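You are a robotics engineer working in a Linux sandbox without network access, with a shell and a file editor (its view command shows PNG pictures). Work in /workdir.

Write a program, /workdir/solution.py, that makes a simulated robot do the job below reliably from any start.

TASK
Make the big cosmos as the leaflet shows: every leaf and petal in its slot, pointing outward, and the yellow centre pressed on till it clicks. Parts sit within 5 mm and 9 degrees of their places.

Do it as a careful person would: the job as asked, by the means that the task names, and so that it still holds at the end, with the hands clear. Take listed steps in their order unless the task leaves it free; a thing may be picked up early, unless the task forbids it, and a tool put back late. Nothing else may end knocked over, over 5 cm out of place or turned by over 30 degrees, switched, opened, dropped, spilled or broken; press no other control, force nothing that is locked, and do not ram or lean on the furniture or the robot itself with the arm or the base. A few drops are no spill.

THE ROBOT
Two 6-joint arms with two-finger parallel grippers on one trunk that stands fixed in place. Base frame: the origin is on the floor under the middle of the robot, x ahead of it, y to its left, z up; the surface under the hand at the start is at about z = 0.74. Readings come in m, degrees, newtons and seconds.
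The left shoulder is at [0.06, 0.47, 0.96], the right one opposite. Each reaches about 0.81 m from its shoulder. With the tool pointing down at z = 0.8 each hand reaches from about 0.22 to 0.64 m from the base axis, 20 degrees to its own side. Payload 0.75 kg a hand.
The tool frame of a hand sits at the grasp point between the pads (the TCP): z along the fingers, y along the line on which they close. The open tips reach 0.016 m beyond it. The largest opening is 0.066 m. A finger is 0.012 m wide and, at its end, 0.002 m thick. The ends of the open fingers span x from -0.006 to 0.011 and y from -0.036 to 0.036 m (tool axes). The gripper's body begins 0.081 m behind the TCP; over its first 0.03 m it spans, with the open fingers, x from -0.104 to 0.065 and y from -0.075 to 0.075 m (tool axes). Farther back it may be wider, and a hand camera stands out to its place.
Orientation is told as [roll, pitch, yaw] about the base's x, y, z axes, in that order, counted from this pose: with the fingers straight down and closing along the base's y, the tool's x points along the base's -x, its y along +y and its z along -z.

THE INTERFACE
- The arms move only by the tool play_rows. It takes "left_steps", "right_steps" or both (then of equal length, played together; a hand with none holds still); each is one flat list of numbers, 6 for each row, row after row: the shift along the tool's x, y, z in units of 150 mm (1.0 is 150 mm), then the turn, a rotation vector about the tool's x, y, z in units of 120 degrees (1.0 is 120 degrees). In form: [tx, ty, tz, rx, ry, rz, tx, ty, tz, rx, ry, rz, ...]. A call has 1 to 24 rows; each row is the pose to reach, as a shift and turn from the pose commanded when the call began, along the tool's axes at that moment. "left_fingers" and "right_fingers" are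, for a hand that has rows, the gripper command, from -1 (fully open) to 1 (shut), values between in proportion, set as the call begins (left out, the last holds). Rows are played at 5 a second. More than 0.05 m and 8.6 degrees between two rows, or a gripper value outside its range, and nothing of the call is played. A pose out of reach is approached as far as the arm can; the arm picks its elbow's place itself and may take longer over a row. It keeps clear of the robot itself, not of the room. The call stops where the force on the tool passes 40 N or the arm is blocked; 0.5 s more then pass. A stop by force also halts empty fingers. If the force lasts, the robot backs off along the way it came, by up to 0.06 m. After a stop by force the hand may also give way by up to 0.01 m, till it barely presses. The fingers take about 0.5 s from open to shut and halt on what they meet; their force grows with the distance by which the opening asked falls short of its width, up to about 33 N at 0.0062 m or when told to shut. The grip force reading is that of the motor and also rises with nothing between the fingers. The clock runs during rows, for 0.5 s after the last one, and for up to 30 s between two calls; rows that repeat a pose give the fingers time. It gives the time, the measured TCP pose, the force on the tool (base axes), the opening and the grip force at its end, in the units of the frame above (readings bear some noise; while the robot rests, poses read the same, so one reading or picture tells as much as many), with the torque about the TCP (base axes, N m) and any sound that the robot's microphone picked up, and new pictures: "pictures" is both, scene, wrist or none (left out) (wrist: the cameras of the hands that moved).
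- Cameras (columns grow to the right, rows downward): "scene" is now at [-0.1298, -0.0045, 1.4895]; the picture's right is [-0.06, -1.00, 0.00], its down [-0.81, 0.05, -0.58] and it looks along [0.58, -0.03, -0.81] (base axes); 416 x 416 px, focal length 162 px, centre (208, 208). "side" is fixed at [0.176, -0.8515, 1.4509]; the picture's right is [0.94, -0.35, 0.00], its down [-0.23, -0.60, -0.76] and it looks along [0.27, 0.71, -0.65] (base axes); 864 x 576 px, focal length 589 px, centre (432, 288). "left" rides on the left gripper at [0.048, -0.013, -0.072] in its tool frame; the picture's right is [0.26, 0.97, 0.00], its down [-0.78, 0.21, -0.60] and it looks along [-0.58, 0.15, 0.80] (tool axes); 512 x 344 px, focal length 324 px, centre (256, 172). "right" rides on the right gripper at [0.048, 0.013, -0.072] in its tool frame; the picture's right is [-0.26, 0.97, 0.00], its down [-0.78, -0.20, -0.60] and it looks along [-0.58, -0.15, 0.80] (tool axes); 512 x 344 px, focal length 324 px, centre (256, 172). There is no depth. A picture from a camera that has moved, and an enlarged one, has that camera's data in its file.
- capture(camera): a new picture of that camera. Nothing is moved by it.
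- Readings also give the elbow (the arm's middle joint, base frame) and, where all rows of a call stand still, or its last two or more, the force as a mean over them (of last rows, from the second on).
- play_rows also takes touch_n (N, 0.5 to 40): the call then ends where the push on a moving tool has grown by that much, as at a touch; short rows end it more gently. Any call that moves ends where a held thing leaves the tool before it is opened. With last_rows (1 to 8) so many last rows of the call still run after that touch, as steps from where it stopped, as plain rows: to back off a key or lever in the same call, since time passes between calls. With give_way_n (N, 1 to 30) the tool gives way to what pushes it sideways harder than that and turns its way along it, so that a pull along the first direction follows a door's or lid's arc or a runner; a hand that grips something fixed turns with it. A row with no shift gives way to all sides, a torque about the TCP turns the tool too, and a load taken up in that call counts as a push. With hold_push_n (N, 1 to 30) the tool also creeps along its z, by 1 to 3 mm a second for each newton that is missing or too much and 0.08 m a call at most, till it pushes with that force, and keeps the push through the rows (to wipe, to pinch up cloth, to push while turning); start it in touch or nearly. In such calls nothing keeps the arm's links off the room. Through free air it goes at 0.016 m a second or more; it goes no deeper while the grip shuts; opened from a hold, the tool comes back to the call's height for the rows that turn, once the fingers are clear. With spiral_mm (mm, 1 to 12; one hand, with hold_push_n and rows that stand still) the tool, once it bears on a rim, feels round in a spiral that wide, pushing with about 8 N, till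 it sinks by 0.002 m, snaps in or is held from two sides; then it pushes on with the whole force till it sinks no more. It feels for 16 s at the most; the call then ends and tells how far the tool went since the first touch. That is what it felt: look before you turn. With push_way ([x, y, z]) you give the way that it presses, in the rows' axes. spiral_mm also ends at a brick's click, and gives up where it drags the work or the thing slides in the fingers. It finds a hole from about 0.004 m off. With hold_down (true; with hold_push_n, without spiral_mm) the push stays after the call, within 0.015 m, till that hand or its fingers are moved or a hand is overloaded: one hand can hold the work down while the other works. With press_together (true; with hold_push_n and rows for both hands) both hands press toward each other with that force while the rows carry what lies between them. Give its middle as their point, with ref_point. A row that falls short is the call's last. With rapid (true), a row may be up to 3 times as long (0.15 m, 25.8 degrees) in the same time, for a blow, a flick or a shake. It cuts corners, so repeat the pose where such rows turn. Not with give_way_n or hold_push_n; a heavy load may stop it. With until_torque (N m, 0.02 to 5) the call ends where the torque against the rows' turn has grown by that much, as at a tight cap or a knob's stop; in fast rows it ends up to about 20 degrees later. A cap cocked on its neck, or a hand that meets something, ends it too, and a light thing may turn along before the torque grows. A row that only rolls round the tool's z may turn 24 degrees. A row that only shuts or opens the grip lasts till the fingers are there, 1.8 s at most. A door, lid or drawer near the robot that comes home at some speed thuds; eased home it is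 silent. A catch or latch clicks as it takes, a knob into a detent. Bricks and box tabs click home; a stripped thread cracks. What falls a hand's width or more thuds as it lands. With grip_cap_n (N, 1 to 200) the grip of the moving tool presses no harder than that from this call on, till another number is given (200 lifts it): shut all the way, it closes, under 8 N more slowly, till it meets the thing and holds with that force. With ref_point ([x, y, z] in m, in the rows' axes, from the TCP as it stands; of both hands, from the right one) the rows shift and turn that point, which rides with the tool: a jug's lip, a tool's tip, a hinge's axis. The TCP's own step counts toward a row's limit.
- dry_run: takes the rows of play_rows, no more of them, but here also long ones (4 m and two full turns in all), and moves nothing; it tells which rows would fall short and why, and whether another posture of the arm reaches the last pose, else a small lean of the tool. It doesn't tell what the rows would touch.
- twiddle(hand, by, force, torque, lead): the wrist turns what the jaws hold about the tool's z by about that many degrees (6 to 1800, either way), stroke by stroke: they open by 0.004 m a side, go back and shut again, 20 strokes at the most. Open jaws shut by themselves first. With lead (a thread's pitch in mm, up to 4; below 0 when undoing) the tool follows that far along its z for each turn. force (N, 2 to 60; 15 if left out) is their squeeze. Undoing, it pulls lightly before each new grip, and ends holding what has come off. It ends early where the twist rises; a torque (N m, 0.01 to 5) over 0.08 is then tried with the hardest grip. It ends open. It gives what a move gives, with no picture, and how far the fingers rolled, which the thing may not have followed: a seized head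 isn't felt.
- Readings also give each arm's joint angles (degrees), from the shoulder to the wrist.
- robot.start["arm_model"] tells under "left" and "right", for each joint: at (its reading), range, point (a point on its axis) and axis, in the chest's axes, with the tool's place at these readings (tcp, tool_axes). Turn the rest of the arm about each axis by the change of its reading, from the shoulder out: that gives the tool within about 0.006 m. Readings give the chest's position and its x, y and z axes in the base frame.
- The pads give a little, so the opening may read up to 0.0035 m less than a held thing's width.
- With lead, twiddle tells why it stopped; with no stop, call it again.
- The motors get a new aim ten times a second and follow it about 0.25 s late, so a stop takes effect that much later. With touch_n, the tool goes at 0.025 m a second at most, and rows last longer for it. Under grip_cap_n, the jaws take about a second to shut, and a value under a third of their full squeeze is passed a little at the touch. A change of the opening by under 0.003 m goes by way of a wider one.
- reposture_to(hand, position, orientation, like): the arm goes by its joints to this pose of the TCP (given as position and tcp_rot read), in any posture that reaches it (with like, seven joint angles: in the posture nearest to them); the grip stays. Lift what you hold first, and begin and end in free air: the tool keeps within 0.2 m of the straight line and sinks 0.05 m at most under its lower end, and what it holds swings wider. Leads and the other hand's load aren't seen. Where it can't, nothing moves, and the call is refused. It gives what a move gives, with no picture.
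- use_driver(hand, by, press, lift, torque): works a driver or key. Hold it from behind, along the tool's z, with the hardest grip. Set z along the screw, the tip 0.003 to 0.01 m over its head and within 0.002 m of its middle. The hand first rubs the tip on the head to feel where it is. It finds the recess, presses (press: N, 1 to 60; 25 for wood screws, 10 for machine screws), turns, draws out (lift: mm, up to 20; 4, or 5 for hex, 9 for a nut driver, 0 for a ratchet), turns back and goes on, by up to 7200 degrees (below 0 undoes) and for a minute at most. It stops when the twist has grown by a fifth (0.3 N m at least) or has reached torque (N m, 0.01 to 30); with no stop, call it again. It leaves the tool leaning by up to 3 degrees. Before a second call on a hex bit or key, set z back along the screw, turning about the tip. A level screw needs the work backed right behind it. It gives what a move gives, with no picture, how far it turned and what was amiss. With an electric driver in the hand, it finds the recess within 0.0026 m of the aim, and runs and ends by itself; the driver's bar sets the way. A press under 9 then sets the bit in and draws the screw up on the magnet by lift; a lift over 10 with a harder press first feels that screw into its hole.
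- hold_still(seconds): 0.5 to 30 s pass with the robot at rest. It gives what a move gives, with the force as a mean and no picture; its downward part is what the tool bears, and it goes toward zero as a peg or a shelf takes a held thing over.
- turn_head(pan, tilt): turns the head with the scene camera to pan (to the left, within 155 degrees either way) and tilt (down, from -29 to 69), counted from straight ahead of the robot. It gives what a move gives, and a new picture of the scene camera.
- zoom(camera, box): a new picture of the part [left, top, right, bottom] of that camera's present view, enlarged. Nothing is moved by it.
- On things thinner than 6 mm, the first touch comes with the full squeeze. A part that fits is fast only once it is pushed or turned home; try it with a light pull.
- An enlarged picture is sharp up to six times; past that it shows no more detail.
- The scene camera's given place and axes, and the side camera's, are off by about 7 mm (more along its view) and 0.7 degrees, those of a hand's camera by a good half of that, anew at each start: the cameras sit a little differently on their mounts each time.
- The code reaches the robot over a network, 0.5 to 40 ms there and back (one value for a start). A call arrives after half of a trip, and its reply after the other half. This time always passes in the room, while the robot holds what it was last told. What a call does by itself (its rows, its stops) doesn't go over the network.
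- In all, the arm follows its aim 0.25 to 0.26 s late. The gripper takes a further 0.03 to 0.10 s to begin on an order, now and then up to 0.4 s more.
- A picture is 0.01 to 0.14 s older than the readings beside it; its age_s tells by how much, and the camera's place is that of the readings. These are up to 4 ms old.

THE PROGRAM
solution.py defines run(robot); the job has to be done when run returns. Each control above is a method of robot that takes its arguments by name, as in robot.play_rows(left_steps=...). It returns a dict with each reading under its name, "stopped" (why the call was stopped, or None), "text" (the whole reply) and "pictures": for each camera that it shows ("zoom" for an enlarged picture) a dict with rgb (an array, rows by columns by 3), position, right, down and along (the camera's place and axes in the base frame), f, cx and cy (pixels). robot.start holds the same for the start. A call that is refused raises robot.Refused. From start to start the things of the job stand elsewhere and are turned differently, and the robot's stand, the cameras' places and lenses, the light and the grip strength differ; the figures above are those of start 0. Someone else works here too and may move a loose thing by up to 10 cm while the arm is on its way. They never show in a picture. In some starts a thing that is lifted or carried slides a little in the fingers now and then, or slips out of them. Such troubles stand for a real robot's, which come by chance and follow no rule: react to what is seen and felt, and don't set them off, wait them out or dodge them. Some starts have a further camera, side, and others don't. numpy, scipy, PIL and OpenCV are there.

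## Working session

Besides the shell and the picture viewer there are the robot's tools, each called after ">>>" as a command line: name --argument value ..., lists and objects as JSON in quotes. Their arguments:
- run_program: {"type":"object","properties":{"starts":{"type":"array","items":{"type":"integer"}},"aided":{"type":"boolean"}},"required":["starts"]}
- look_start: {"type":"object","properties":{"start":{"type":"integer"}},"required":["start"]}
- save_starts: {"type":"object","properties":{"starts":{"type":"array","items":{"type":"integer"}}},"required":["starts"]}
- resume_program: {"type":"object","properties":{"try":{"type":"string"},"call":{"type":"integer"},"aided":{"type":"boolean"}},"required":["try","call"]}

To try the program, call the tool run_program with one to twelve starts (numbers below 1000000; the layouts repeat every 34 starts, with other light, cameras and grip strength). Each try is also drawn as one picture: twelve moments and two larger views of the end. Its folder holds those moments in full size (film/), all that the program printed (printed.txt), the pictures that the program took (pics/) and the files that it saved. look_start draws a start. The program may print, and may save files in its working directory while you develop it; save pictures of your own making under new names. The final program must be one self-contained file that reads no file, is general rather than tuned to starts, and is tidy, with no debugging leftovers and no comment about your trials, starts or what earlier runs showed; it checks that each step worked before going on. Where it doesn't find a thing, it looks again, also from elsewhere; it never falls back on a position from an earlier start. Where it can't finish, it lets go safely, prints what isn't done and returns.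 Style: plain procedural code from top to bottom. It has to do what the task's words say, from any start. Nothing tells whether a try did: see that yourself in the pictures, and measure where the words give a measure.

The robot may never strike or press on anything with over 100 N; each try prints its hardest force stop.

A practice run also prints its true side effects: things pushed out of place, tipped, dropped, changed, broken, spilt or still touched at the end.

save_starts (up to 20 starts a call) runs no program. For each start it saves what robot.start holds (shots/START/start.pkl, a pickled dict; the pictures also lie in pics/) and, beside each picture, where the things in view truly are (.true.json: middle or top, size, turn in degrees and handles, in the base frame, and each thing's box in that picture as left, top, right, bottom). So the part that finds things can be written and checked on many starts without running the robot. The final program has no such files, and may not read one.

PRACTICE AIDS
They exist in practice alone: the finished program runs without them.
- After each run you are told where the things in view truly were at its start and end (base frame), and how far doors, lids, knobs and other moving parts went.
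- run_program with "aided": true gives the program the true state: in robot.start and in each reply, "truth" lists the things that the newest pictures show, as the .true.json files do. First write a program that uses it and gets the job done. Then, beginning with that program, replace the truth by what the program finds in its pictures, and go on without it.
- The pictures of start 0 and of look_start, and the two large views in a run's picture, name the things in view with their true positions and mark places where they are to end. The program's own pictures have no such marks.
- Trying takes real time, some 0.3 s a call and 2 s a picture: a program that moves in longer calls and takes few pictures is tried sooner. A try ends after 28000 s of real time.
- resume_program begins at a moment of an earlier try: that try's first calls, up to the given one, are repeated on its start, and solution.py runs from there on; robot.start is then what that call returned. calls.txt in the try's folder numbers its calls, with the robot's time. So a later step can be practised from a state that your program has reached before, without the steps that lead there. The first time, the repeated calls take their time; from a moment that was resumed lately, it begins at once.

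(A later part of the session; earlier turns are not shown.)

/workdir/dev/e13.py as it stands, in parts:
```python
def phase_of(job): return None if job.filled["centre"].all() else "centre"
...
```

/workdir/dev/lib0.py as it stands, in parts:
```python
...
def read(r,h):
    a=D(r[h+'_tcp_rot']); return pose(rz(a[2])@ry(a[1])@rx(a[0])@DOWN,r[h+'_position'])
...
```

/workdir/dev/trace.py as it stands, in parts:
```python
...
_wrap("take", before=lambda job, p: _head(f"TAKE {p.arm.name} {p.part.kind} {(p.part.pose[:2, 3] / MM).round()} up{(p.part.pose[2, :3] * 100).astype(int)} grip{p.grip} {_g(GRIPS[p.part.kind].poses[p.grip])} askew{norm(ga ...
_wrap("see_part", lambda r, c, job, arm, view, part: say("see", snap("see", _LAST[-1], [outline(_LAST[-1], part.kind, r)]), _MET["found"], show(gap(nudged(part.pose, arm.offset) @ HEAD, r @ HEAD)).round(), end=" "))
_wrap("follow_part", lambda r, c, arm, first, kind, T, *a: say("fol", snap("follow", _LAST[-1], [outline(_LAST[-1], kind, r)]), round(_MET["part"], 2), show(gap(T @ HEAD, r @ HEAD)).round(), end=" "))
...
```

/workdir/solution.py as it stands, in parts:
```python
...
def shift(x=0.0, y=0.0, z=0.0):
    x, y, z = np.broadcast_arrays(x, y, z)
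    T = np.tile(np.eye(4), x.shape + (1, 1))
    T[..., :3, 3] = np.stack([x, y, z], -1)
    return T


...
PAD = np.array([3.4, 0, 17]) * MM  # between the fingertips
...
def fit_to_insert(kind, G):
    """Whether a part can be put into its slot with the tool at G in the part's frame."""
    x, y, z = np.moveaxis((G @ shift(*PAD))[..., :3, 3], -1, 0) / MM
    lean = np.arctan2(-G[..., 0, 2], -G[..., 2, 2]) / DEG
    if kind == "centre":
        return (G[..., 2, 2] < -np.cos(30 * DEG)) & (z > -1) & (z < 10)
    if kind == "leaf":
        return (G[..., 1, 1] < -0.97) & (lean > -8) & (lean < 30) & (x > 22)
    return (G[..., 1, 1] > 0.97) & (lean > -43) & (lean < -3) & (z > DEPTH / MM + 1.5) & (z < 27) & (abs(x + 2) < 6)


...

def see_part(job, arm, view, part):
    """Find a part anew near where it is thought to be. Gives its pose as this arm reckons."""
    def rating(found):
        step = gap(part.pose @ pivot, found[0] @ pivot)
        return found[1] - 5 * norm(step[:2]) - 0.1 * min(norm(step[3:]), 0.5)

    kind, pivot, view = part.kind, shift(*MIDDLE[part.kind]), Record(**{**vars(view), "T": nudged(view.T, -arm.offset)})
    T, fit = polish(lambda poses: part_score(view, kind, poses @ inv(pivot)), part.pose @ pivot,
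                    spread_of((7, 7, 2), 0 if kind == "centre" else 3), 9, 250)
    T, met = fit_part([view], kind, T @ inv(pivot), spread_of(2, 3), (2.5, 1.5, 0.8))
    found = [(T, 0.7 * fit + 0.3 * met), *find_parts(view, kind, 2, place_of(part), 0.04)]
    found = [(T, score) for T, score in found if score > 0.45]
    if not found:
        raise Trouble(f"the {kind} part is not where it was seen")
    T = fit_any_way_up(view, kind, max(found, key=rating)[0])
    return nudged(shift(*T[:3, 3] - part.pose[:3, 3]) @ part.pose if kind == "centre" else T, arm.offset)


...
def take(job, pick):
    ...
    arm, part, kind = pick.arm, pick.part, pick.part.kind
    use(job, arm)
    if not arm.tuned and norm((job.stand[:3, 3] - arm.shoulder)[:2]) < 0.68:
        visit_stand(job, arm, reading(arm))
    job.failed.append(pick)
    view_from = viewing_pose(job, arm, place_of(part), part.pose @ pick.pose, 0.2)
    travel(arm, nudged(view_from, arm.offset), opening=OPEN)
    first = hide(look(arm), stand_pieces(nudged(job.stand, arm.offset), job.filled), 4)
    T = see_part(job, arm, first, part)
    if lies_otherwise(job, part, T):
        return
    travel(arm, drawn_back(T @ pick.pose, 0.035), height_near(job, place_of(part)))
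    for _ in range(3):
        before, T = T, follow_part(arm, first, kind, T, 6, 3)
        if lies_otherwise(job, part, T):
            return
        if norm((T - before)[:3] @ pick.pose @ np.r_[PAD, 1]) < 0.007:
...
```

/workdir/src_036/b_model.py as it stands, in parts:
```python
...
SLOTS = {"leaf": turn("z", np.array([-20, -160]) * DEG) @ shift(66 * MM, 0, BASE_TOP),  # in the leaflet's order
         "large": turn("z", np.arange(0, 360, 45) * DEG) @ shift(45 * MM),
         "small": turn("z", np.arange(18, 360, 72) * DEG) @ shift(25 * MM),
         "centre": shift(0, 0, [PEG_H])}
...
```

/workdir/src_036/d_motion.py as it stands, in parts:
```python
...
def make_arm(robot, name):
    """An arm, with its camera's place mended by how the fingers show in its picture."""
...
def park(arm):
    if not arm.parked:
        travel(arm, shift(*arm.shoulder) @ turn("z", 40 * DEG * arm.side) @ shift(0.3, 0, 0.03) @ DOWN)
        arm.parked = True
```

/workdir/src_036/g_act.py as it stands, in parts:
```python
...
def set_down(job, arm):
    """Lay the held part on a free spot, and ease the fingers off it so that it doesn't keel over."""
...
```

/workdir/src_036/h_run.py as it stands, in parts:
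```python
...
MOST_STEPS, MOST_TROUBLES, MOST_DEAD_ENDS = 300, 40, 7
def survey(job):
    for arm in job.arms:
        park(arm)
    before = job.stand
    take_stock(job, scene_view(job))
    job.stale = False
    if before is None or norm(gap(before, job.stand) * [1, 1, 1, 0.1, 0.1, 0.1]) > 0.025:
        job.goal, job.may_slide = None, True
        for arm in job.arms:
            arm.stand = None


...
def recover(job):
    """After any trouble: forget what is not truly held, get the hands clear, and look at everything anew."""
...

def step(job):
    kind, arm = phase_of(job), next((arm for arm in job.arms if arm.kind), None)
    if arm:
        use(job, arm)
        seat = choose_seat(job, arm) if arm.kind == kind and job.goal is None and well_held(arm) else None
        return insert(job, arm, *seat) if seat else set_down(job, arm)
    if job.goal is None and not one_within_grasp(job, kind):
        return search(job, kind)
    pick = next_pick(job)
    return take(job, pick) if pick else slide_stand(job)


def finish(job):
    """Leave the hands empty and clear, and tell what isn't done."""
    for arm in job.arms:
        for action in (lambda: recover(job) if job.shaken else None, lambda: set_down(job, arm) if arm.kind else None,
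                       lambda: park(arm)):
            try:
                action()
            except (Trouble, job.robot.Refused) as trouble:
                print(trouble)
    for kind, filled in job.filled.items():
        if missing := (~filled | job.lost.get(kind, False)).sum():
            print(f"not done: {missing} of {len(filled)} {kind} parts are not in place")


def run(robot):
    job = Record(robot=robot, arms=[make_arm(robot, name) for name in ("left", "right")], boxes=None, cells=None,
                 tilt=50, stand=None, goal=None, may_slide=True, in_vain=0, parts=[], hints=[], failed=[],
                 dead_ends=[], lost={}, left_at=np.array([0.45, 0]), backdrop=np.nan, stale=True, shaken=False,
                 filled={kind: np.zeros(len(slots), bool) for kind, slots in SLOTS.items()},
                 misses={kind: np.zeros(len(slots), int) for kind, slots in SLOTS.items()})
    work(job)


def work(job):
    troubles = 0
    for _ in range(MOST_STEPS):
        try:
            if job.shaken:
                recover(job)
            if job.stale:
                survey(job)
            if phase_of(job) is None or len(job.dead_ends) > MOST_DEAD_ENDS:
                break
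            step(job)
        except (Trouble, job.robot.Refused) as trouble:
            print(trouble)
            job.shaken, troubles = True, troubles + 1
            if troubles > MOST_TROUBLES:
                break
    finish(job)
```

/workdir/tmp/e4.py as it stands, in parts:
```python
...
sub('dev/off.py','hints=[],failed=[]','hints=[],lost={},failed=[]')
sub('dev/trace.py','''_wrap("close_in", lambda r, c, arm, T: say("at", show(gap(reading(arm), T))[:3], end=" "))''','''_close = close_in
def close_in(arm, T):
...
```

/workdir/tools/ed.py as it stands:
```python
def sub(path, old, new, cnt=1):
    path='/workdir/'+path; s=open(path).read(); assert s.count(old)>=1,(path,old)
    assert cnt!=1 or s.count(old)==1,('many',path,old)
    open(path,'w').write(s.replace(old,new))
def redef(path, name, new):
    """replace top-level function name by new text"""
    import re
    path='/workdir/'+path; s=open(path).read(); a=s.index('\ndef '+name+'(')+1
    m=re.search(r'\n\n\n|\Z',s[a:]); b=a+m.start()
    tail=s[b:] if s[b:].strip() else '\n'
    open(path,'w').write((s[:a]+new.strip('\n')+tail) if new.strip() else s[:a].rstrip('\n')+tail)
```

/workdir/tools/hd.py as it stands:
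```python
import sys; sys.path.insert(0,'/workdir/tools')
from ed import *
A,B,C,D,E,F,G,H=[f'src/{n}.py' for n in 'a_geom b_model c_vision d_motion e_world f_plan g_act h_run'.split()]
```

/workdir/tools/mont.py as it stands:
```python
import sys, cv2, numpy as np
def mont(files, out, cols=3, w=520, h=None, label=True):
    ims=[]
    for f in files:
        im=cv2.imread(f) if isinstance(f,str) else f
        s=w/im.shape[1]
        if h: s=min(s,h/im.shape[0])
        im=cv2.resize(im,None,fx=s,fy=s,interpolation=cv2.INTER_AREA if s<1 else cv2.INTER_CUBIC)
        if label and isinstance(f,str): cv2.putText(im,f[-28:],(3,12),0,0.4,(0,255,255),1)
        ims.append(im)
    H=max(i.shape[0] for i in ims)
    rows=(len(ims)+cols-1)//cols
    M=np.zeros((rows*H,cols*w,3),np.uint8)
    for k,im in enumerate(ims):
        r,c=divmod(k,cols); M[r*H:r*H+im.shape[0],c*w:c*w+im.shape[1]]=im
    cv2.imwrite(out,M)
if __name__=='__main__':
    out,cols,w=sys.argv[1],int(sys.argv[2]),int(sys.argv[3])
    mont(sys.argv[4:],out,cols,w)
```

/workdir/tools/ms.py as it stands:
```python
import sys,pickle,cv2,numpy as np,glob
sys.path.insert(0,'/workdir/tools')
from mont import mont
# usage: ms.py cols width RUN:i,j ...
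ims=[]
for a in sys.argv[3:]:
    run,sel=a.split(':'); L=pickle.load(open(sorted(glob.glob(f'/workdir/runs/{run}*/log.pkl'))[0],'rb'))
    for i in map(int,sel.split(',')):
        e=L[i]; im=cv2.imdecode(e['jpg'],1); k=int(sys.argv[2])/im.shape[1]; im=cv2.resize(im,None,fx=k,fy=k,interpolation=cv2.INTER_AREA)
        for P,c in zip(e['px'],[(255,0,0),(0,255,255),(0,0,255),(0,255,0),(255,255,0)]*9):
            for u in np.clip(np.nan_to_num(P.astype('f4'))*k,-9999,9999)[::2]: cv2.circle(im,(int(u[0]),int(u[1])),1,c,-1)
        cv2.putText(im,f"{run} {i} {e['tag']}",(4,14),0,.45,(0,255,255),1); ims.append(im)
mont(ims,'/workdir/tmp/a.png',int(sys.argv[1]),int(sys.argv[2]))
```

View /workdir/tmp/a.png

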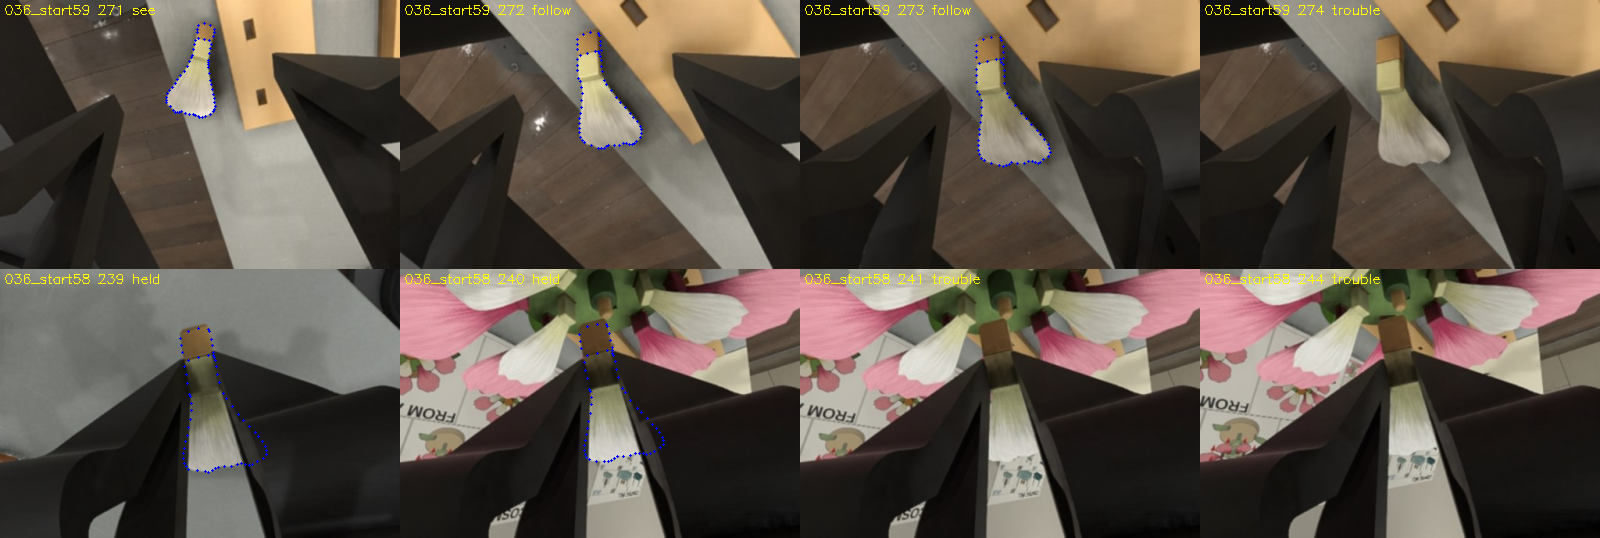

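```bash
cd /workdir; grep -B3 -A3 "passed its limit" runs/036_start59/dev.txt | cut -c1-520 | head -8; echo; sed -n 83,90p runs/036_start58/dev.txt | cut -c1-460; echo; grep -n "INSERT" runs/036_start57/dev.txt | cut -c1-60 | tr '\n' ';'; awk '/INSERT/{n=0} /PUSH/{n++; if(n==8) print NR}' runs/036_start57/dev.txt
```

```text
[2437s/1385] SLIDE to [432. -26.] -97 stand #268 0.69 [-3.3 -0.1 -3.4 -0.2] tw[ 4.9 -0.3 -2.2] stand #269 0.72 [2.8 2.2 8.4 0.2] tw[ 5.   0.2 -2.4] at [ 0.6 -0.8 -0.7] shut15.5 
[2484s/1424] SURVEY #270 stand [431. -25.] -100 sm0.98 ce0.87  @909
[2488s/1424] TAKE right small [ 301. -288.] up[-72   3  69] grip8 -34[-1.5  0.  20. ] askew10 cost0.65 w0.262 see #271 [0.98] [ -1. -11.  -1.   2.   1.   2.] fol #272 0.93 [-4. -0. -3. -0.  1.  0.] fol #273 0.9 [-1.  1. -0. -0. -0. -0.] 
  !! the right arm was stopped: stopped in row 1 (right hand): the force on the tool passed its limit at 40 N (the readings are from after the stop); the commanded pose is now the measured one [0.98] {'stand': 0.84, 'part': 0.9, 'track': 1.62} #274at [-2.5 -1.3 -5.5] 
[2512s/1449] SURVEY #275 stand [431. -25.] -100 sm0.93 ce0.87  @925
[2515s/1449] TAKE right small [ 301. -289.] up[-71   3  70] grip8 -34[-1.5  0.  20. ] askew0 cost1.32 w0.244 see #276 [1.0] [ 2. -6. -0.  2.  2.  2.] fol #277 0.89 [-2.  2. -0.  0.  0.  0.] fol #278 0.93 [-0.  1. -0. -0. -0. -0.] at [-1.   0.3  0.1] shut10.9 held #279 0.97 -34[-0.7 -0.1 19.2] d [ 0.6  0.3 -1.   0.4]    @938
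[2537s/1470] INSERT small 1 w0.549 held #280 0.88  d [ 0.1 -0.1 -0.2  0.1]  stand #281 0.6 [-0.6  6.6  8.5  0.6] tw[ 5.   0.6 -2. ] held #282 0.92  d [ 0.   0.1 -0.1  0. ]  stand #284 0.53 [-0.6  0.2  0.5 -0.1]  

[2230s/1260] INSERT small 0 w0.529 held #246 0.81  d [2.  0.1 0.3 3.7]  stand #247 0.67 [ 0.3 11.8 -0.5  0.1] tw[1.2 0.8 0.4] 
[2247s/1271] SET DOWN risk0.0 held #248 1.0  d [ 3.4  0.5 -1.4  5.1]  [ 400. -400.  742.] 60  @836
[2274s/1286] TAKE right small [ 400. -400.] up[-52   0  85] grip8 -34[-1.5  0.  20. ] askew0 cost0.15 w0.350 see #249 [0.92] [ 6.  3.  5. -0. -1.  0.] fol #250 0.95 [-3. -2. -4.  0.  0.  0.] fol #251 0.95 [ 0.  0. -0. -0. -0. -0.] at [0.7 0.5 0.5] shut10.9 held #252 0.98 -35[-1.2 -0.4 18.5] d [ 0.5  0.2 -1.1  0.8]    @848
[2297s/1302] INSERT small 0 w0.548 held #253 0.75  d [-0.7 -0.3  1.1 -0.3]  stand #254 0.73 [ 0.5 -0.2  0.9 -0.2] tw[1.6 0.4 0.2] held #255 0.86  d [-0.1 -0.1  0.3 -0.1]  stand #257 0.68 [-0.3  0.1 -0.2 -0.2]  
    PUSH from [ 0.9 -1.   9.1]  sunk [-0.4 -0.5 -3.1] 5x held #258 0.6  d [ 0.3  0.   0.3 -0.4]  => True [  1.2  -0.1 -14.7]  stand #259 0.66 [0.6 0.8 0.1 0.2]  SEAT #260 [0.79, 0.79, 0.23, 0.25] proud 0.5 
[2344s/1330] SURVEY #261 stand [451.  24.] 53 ce0.77  @874
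[2349s/1330] TAKE right centre [ 513. -166.] up[ 0  0 99] grip20 -13[0.8 1.4 4. ] askew0 cost0.57 w0.472 see #262 [0.99] [ 5.  7. -0.  0.  0.  0.] fol #263 1.0 [-2. -1.  0.  0. -0.  0.] fol #264 1.0 [ 0.  0. -0.  0.  0. -0.] at [ 0.1  0.2 -0.3] shut38.1 held #265 1.0 -12[1.  1.7 3.7] d [ 0.3  0.  -0.8 -0.1]    @888
[2372s/1355] INSERT centre 0 w0.561 held #266 0.97  d [ 0.1 -0.  -0.   0.1]  stand #267 0.67 [0.7 0.3 0.8 0.4] tw[1.5 0.4 0.1] held #268 1.0  d [-0.  -0.   0.1  0. ]  stand #269 0.71 [-0.1 -0.2 -0.  -0.1]  held #270 1.0  d [ 0.   0.1 -0.1  0.2]  stand #271 0.65 [ 0.1 -0.6  0.  -0.3]  sunk [ 0.3  1.  -1. ] 1x 

9:[243s/107] INSERT leaf 1 w0.531 held #11 0.76  d [-0.2  0.;20:[588s/332] INSERT leaf 0 w0.546 held #44 0.86  d [ 0.3 -0;31:[878s/514] INSERT large 7 w0.568 held #77 0.69  d [-1.  -;46:[1294s/787] INSERT large 5 w0.528 held #119 0.86  d [ 1.4;49:[1355s/825] INSERT large 6 w0.529 held #131 0.86  d [-0.2;52:[1418s/862] INSERT large 4 w0.568 held #143 0.85  d [ 0.2;59:[1585s/957] INSERT large 1 w0.548 held #158 0.8  d [ 0.3 ;70:[1902s/1144] INSERT large 0 w0.522 held #194 1.0  d [ 0.2;73:[1975s/1185] INSERT large 2 w0.563 held #206 0.69  d [ 0.;84:[2176s/1280] INSERT large 2 w0.549 held #237 0.94  d [ 1.;97:[2471s/1489] INSERT large 3 w0.551 held #268 0.81  d [ 0.;101:[2548s/1544] INSERT small 1 w0.542 held #281 0.85  d [-0;104:[2607s/1584] INSERT small 2 w0.549 held #294 0.78  d [-0;110:[2757s/1675] INSERT small 0 w0.530 held #312 0.83  d [-0;117:[2926s/1786] INSERT small 4 w0.506 held #333 0.74  d [-0;124:[3040s/1876] INSERT small 3 w0.576 held #352 0.82  d [ 0;128:[3109s/1923] INSERT centre 0 w0.536 held #366 0.94  d [ ;81
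```

```bash
cd /workdir; sed -n 72,86p runs/036_start57/dev.txt | cut -c1-420; python tools/ms.py 4 480 036_start57:205,206,210,214,218,222,226,230
```

```text
[1945s/1164] TAKE left large [655. 454.] up[-40   2  91] grip6 -24[-2.  0. 20.] askew12 cost0.68 w0.589 see #202 [1.0] [-1.  2. -1.  1. -3. -3.] fol #203 0.97 [ 0. -0. -0.  0. -0.  0.] fol #204 0.93 [ 0. -0.  0. -0. -0.  0.] at [-1.7 -0.7 -1. ] shut10.8 held #205 0.61 -25[-2.2 -2.  17. ] d [ 0.5  1.8 -3.6  0.9]    @746
[1975s/1185] INSERT large 2 w0.563 held #206 0.69  d [ 0.3 -0.  -0.7  0.1]  stand #207 0.81 [ 0.7 -0.6  1.4  0.1] tw[-1.4  0.9  5.3] held #208 0.76  d [ 0.  -2.3 -0.3  0.1]  stand #210 0.75 [ 0.1 -0.1  0.1 -0. ]  
    PUSH from [-0.7 -2.2  8. ]  sunk [-0.7 -0.9  2.4] 3x => False [-0.5 -1.5  2.2]  held #211 0.8  d [ 0.  0. -0.  0.]  stand #213 0.74 [ 0.  -0.1  0.3  0.1]  
    PUSH from [ 0.1 -0.   9.7]  sunk [-2.4 -1.7  2.1] 3x => False [-2.2 -2.   2. ]  held #214 0.78  d [ 0.1  0.1 -0.   0.3]  stand #216 0.76 [-0.  -0.2 -0.1 -0. ]  
    PUSH from [0.1 1.  7.1]  sunk [-3.4 -0.5  0.3] 2x => False [-3.4 -1.1  0.1]  held #217 0.8  d [ 0.6  0.2 -0.4  1.2]  stand #219 0.75 [ 0.1  0.3  0.2 -0.1]  
    PUSH from [-1.1 -0.8 12.9]  sunk [ 1.5 -0.8  2.1] 2x => False [ 1.8 -1.6  2. ]  held #220 0.76  d [-0.1  0.   0.2 -0. ]  stand #222 0.6 [-0.  -0.3  0.1  0.1]  
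    PUSH from [-0.5  0.7  8.9]  sunk [-1.3  1.7  1.8] 4x => False [-0.8  0.7  1.8]  held #223 0.8  d [ 0.1 -0.  -0.2  0.1]  stand #225 0.79 [ 0.1 -0.1  0.1  0. ]  
    PUSH from [-1.   0.1 10.3]  sunk [-1.2 -2.8  1.8] 3x => False [ 0.3 -4.4  2. ]  held #226 0.96  d [-2.   0.3  3.6 -0.2]  stand #228 0.72 [ 0.1  0.1  0.  -0.1]  
    PUSH from [-1.1  0.2  6.9]  sunk [-5.3 -1.3 -0.6] 2x => False [-4.1 -3.  -0.4]  held #229 0.85  d [-0.4  0.1  0.8 -0.3]  stand #231 0.71 [-0.1 -0.1  0.1 -0.2]  
    PUSH from [ 0.8 -0.  10.2]  sunk [ 3.3  0.6 -1.1] 5x => False [ 4.3 -0.8 -1.2]  
[2121s/1251] SET DOWN risk0.0 held #232 0.82  d [ 0.3 -0.1 -0.4  0.4]  [400. 450. 741.] 0  @833
[2150s/1266] TAKE left large [400. 450.] up[-45   0  89] grip8 -34[-1.5  0.  20. ] askew0 cost0.15 w0.326 see #233 [0.99] [ 3.  2.  1.  0. -0. -0.] fol #234 0.95 [ 0. -1.  0. -0. -0.  0.] fol #235 0.96 [ 0.  0. -0.  0. -0.  0.] at [-0.6 -0.3 -0.2] shut10.8 held #236 1.0 -34[-0.6 -0.1 19.7] d [-0.1  0.1 -0.8 -0.2]    @845
[2176s/1280] INSERT large 2 w0.549 held #237 0.94  d [ 1.5  0.3 -0.8  4.5]  stand #238 0.79 [-0.1 -0.1 -0.1 -0. ] tw[-1.4  0.9  5.3] held #239 1.0  d [-0.2  0.2  0.7 -0.2]  stand #241 0.74 [-0.6 -0.9  0.5  0.2]  
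    PUSH from [0.6 1.3 7.1]  sunk [-0.8 -0.8 -1.4] 2x held #242 0.56  d [ 0.   0.1 -0.   0. ]  => True [  0.7   0.3 -15.3]  stand #243 0.7 [-0.   0.1  0.   0.1]  SEAT #244 [0.88, 0.38, 0.33, 0.37] proud -0.2   @863
[2223s/1299] SLIDE to [511. -39.] -82 stand #245 0.72 [-2.5  6.7  5.2  0.2] tw[-3.9 -0.1  1.4] stand #246 0.79 [ 2.2 -1.2  0.5 -0.3] tw[-4.3  0.4  1.7] at [0.8 0.2 0.9] shut15.7 
```

View /workdir/tmp/a.png

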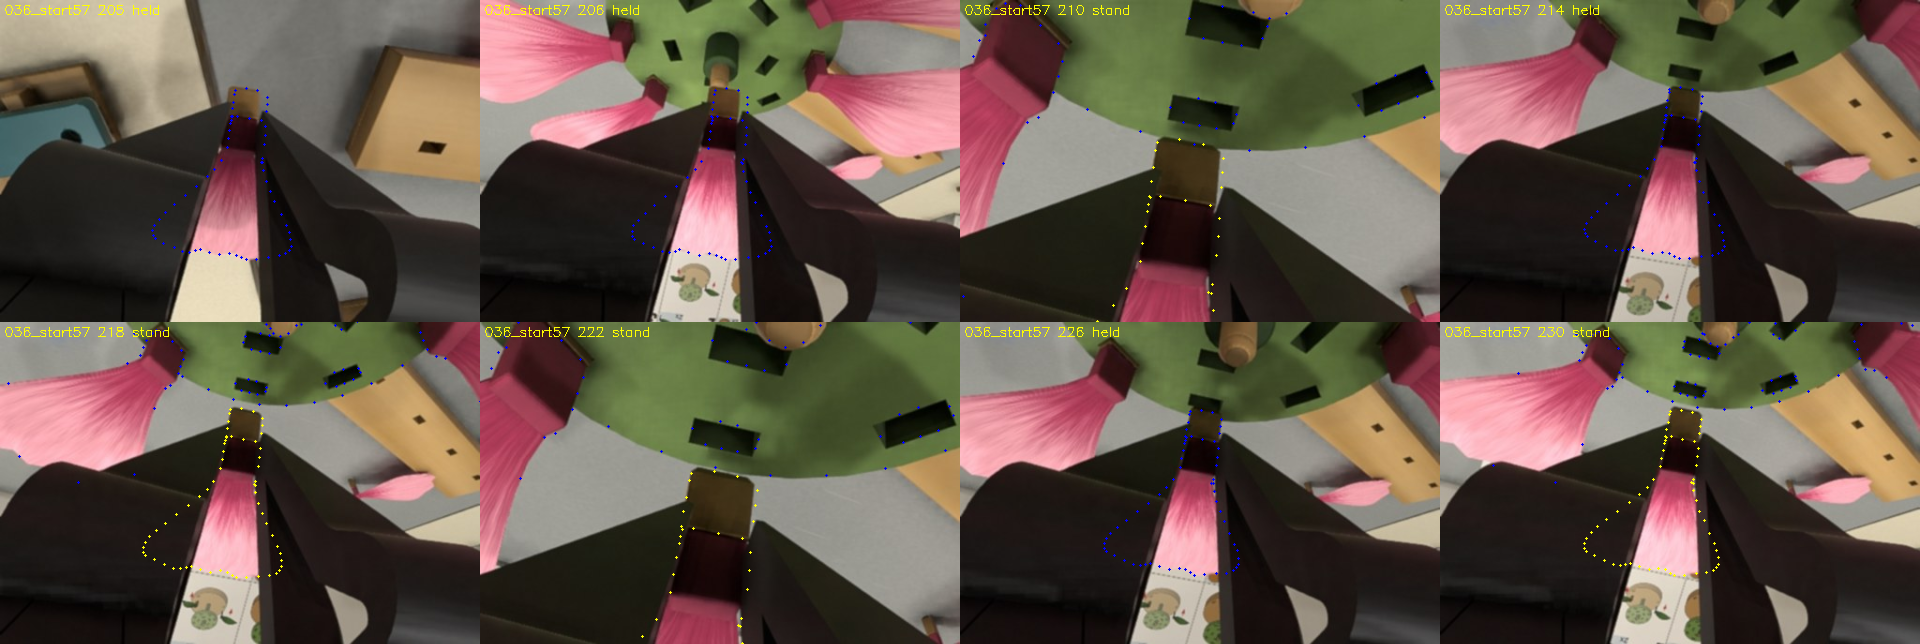

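```bash
cd /workdir; cp tools/hd.py tmp/e13.py; cat >> tmp/e13.py <<'EOF'
s=open(A).read()
open(A,'w').write('''"""Make the big cosmos: two leaves, eight large petals, five small ones, and the yellow centre.

The head camera finds the stand, the parts and the racks by fitting their shapes to the picture. A planner picks the
next part, arm and grip; where reach is short it hands a part on by way of the table or slides the stand. The hand
cameras guide each grip and each insertion, and check the result. After any trouble everything is looked at anew.
Lengths are in metres and angles in radians, unless said otherwise.
"""
'''+s)
sub(H,'''    work(job)


def work(job):
    troubles = 0
''','''    troubles = 0
''')
sub(H,'''        except (Trouble, job.robot.Refused) as trouble:
            print(trouble)
            job.shaken''','''        except (Trouble, ValueError, robot.Refused) as trouble:
            print(trouble)
            job.shaken''')
sub(H,'''    for arm in job.arms:
        for action in (lambda: recover(job) if job.shaken else None, lambda: set_down(job, arm) if arm.kind else None,
                       lambda: park(arm)):
            try:
                action()
            except (Trouble, job.robot.Refused) as trouble:
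                print(trouble)
    for kind''','''    for arm in job.arms:
        if job.shaken:
            attempt(job, recover, job)
        if arm.kind:
            attempt(job, set_down, job, arm)
        attempt(job, park, arm)
    for kind''')
s=open(H).read()
i=s.index('    troubles = 0\n')
s=s[:i]+'''    for _ in range(MOST_STEPS):
        attempt(job, step, job)
        if job.over or job.troubles > MOST_TROUBLES:
            break
    finish(job)
'''
open(H,'w').write(s)
sub(H,'''def step(job):
    kind, arm = phase_of(job), next((arm for arm in job.arms if arm.kind), None)
    if arm:
''','''def attempt(job, action, *arguments):
    """Do something that may go wrong: a step, a call that is refused, or a fit that breaks down."""
    try:
        action(*arguments)
    except (Trouble, ValueError, job.robot.Refused) as trouble:
        print(trouble)
        job.shaken, job.troubles = True, job.troubles + 1


def carry_on(job):
    """Bring what is known up to date, and take the next step if one is left."""
    if job.shaken:
        recover(job)
    if job.stale:
        survey(job)
    job.over = phase_of(job) is None or len(job.dead_ends) > MOST_DEAD_ENDS
    if not job.over:
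        step(job)


def step(job):
    """Put in or set down the part in hand; else take the next one, or slide the stand to where that can be done."""
    kind, arm = phase_of(job), next((arm for arm in job.arms if arm.kind), None)
    if arm:
''')
sub(H,"attempt(job, step, job)","attempt(job, carry_on, job)")
sub(H,'''    job = Record(robot=robot, arms=[make_arm(robot, name) for name in ("left", "right")], boxes=None, cells=None,
                 tilt=50, stand=None, goal=None, may_slide=True, in_vain=0, parts=[], hints=[], failed=[],
                 dead_ends=[], lost={}, left_at=np.array([0.45, 0]), backdrop=np.nan, stale=True, shaken=False,
                 filled={kind: np.zeros(len(slots), bool) for kind, slots in SLOTS.items()},
                 misses={kind: np.zeros(len(slots), int) for kind, slots in SLOTS.items()})
''','''    job = Record(
        robot=robot, arms=[make_arm(robot, name) for name in ("left", "right")],
        tilt=50, boxes=None, backdrop=np.nan,  # the head's view, and how it looks where no part lies
        cells=None, fixed=None,  # the map of the table, and its heights
        stand=None, goal=None, may_slide=True, dead_ends=[],  # the stand, where to slide it, and where not to
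        parts=[], hints=[], left_at=np.array([0.45, 0]),  # the loose parts, doubtful sightings, where to search first
        failed=[], in_vain=0, lost={},  # picks that failed or led nowhere, and slots that have lost their part
        filled={kind: np.zeros(len(slots), bool) for kind, slots in SLOTS.items()},
        misses={kind: np.zeros(len(slots), int) for kind, slots in SLOTS.items()},
        stale=True, shaken=False, troubles=0, over=False)
''')
EOF
python tmp/e13.py; sed -n 55,140p src/h_run.py
cat > tools/lint.py <<'EOF'
import ast,re,glob
s=''.join(open(f).read() for f in sorted(glob.glob('/workdir/src/*.py')))
t=ast.parse(s)
names=[]
for n in t.body:
    if isinstance(n,(ast.FunctionDef,ast.ClassDef)): names.append(n.name)
    elif isinstance(n,ast.Assign):
        names+=[x.id for tg in n.targets for x in ast.walk(tg) if isinstance(x,ast.Name) and isinstance(x.ctx,ast.Store)]
loads=[x.id for x in ast.walk(t) if isinstance(x,ast.Name) and isinstance(x.ctx,ast.Load)]
print('unused',[n for n in names if n not in loads])
for f in ast.walk(t):
    if isinstance(f,ast.FunctionDef):
        st={x.id for x in ast.walk(f) if isinstance(x,ast.Name) and isinstance(x.ctx,ast.Store)}|{a.arg for a in f.args.args}
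        ld={x.id for x in ast.walk(f) if isinstance(x,ast.Name) and isinstance(x.ctx,ast.Load)}
        if st-ld-{'_'}: print(f.name,'unused locals',st-ld-{'_'})
import builtins
allst={x.id for x in ast.walk(t) if isinstance(x,ast.Name) and isinstance(x.ctx,ast.Store)}|{a.arg for x in ast.walk(t) if isinstance(x,ast.arguments) for a in x.args+[y for y in (x.vararg,x.kwarg) if y]}|{x.name for x in ast.walk(t) if isinstance(x,(ast.FunctionDef,ast.ClassDef,ast.ExceptHandler))}
print('undefined',set(loads)-allst-set(dir(builtins)))
print('long',[i+1 for i,l in enumerate(s.split('\n')) if len(l)>120],'lines',s.count('\n'))
attrs=[x.attr for x in ast.walk(t) if isinstance(x,ast.Attribute) and isinstance(x.ctx,ast.Load)]
print('fields never read',{k.arg for x in ast.walk(t) if isinstance(x,ast.Call) and getattr(x.func,'id','')=='Record' for k in x.keywords if k.arg and k.arg not in attrs})
EOF
python tools/lint.py
```

```text
    if not one_within_grasp(job, kind):
        job.dead_ends.append(job.stand)
        raise Trouble(f"a {kind} part lies beyond reach")


def recover(job):
    """After any trouble: forget what is not truly held, get the hands clear, and look at everything anew."""
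    job.shaken, job.stale = False, True
    for pick in job.failed:
        pick.part.score = min(pick.part.score, SURE)
    for arm in job.arms:
        if arm.kind and opening_of(arm) < EMPTY:
            arm.kind, job.left_at = None, told(arm)[:2, 3]
        if not arm.parked:
            if not arm.kind and arm.reply[arm.name + "_grip_force"] > 5:
                grip(arm, min(opening_of(arm) + 0.015, OPEN))
            play(arm, line(arm.aim, drawn_back(arm.aim, 0.035), 0.02))


def attempt(job, action, *arguments):
    """Do something that may go wrong: a step, a call that is refused, or a fit that breaks down."""
    try:
        action(*arguments)
    except (Trouble, ValueError, job.robot.Refused) as trouble:
        print(trouble)
        job.shaken, job.troubles = True, job.troubles + 1


def carry_on(job):
    """Bring what is known up to date, and take the next step if one is left."""
    if job.shaken:
        recover(job)
    if job.stale:
        survey(job)
    job.over = phase_of(job) is None or len(job.dead_ends) > MOST_DEAD_ENDS
    if not job.over:
        step(job)


def step(job):
    """Put in or set down the part in hand; else take the next one, or slide the stand to where that can be done."""
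    kind, arm = phase_of(job), next((arm for arm in job.arms if arm.kind), None)
    if arm:
        use(job, arm)
        seat = choose_seat(job, arm) if arm.kind == kind and job.goal is None and well_held(arm) else None
        return insert(job, arm, *seat) if seat else set_down(job, arm)
    if job.goal is None and not one_within_grasp(job, kind):
        return search(job, kind)
    pick = next_pick(job)
    return take(job, pick) if pick else slide_stand(job)


def finish(job):
    """Leave the hands empty and clear, and tell what isn't done."""
    for arm in job.arms:
        if job.shaken:
            attempt(job, recover, job)
        if arm.kind:
            attempt(job, set_down, job, arm)
        attempt(job, park, arm)
    for kind, filled in job.filled.items():
        if missing := (~filled | job.lost.get(kind, False)).sum():
            print(f"not done: {missing} of {len(filled)} {kind} parts are not in place")


def run(robot):
    job = Record(
        robot=robot, arms=[make_arm(robot, name) for name in ("left", "right")],
        tilt=50, boxes=None, backdrop=np.nan,  # the head's view, and how it looks where no part lies
        cells=None, fixed=None,  # the map of the table, and its heights
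        stand=None, goal=None, may_slide=True, dead_ends=[],  # the stand, where to slide it, and where not to
        parts=[], hints=[], left_at=np.array([0.45, 0]),  # the loose parts, doubtful sightings, where to search first
        failed=[], in_vain=0, lost={},  # picks that failed or led nowhere, and slots that have lost their part
        filled={kind: np.zeros(len(slots), bool) for kind, slots in SLOTS.items()},
        misses={kind: np.zeros(len(slots), int) for kind, slots in SLOTS.items()},
        stale=True, shaken=False, troubles=0, over=False)
    for _ in range(MOST_STEPS):
        attempt(job, carry_on, job)
        if job.over or job.troubles > MOST_TROUBLES:
            break
    finish(job)
unused ['run']
fit_to_insert unused locals {'y'}
see_part unused locals {'job'}
undefined {'Record', 'cv2', 'Rotation', 'np', 'ndimage'}
long [] lines 2111
fields never read set()
```

```bash
cd /workdir; cp tools/hd.py tmp/e14.py; cat >> tmp/e14.py <<'EOF'
sub(G,'def see_part(job, arm, view, part):','def see_part(arm, view, part):')
sub(G,'see_part(job, arm, first, part)','see_part(arm, first, part)')
sub(F,'x, y, z = np.moveaxis((G @ shift(*PAD))','x, _, z = np.moveaxis((G @ shift(*PAD))')
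sub('dev/trace.py','lambda r, c, job, arm, view, part:','lambda r, c, arm, view, part:')
EOF
python tmp/e14.py; python tools/lint.py; grep -n "see_part" -r dev/*.py tools/*.py | cut -c1-120; cat src/*.py > solution.py; python -m py_compile solution.py; python - <<'EOF'
import importlib.util
s=importlib.util.spec_from_file_location('s','/workdir/solution.py'); m=importlib.util.module_from_spec(s); s.loader.exec_module(m); print(m.run)
EOF
grep -n -i "open(\|pickle\|start [0-9]\|trial\|debug\|truth" solution.py; cp -r src src_037; df -h /workdir | tail -1
```

```text
unused ['run']
undefined {'cv2', 'Rotation', 'ndimage', 'Record', 'np'}
long [] lines 2111
fields never read set()
dev/trace.py:41:_wrap("see_part", lambda r, c, arm, view, part: say("see", snap("see", _LAST[-1], [outline(_LAST[-1], pa
<function run at 0x7f9ba74c71a0>
/dev/vda        252G  8.8G   73G  11% /
```

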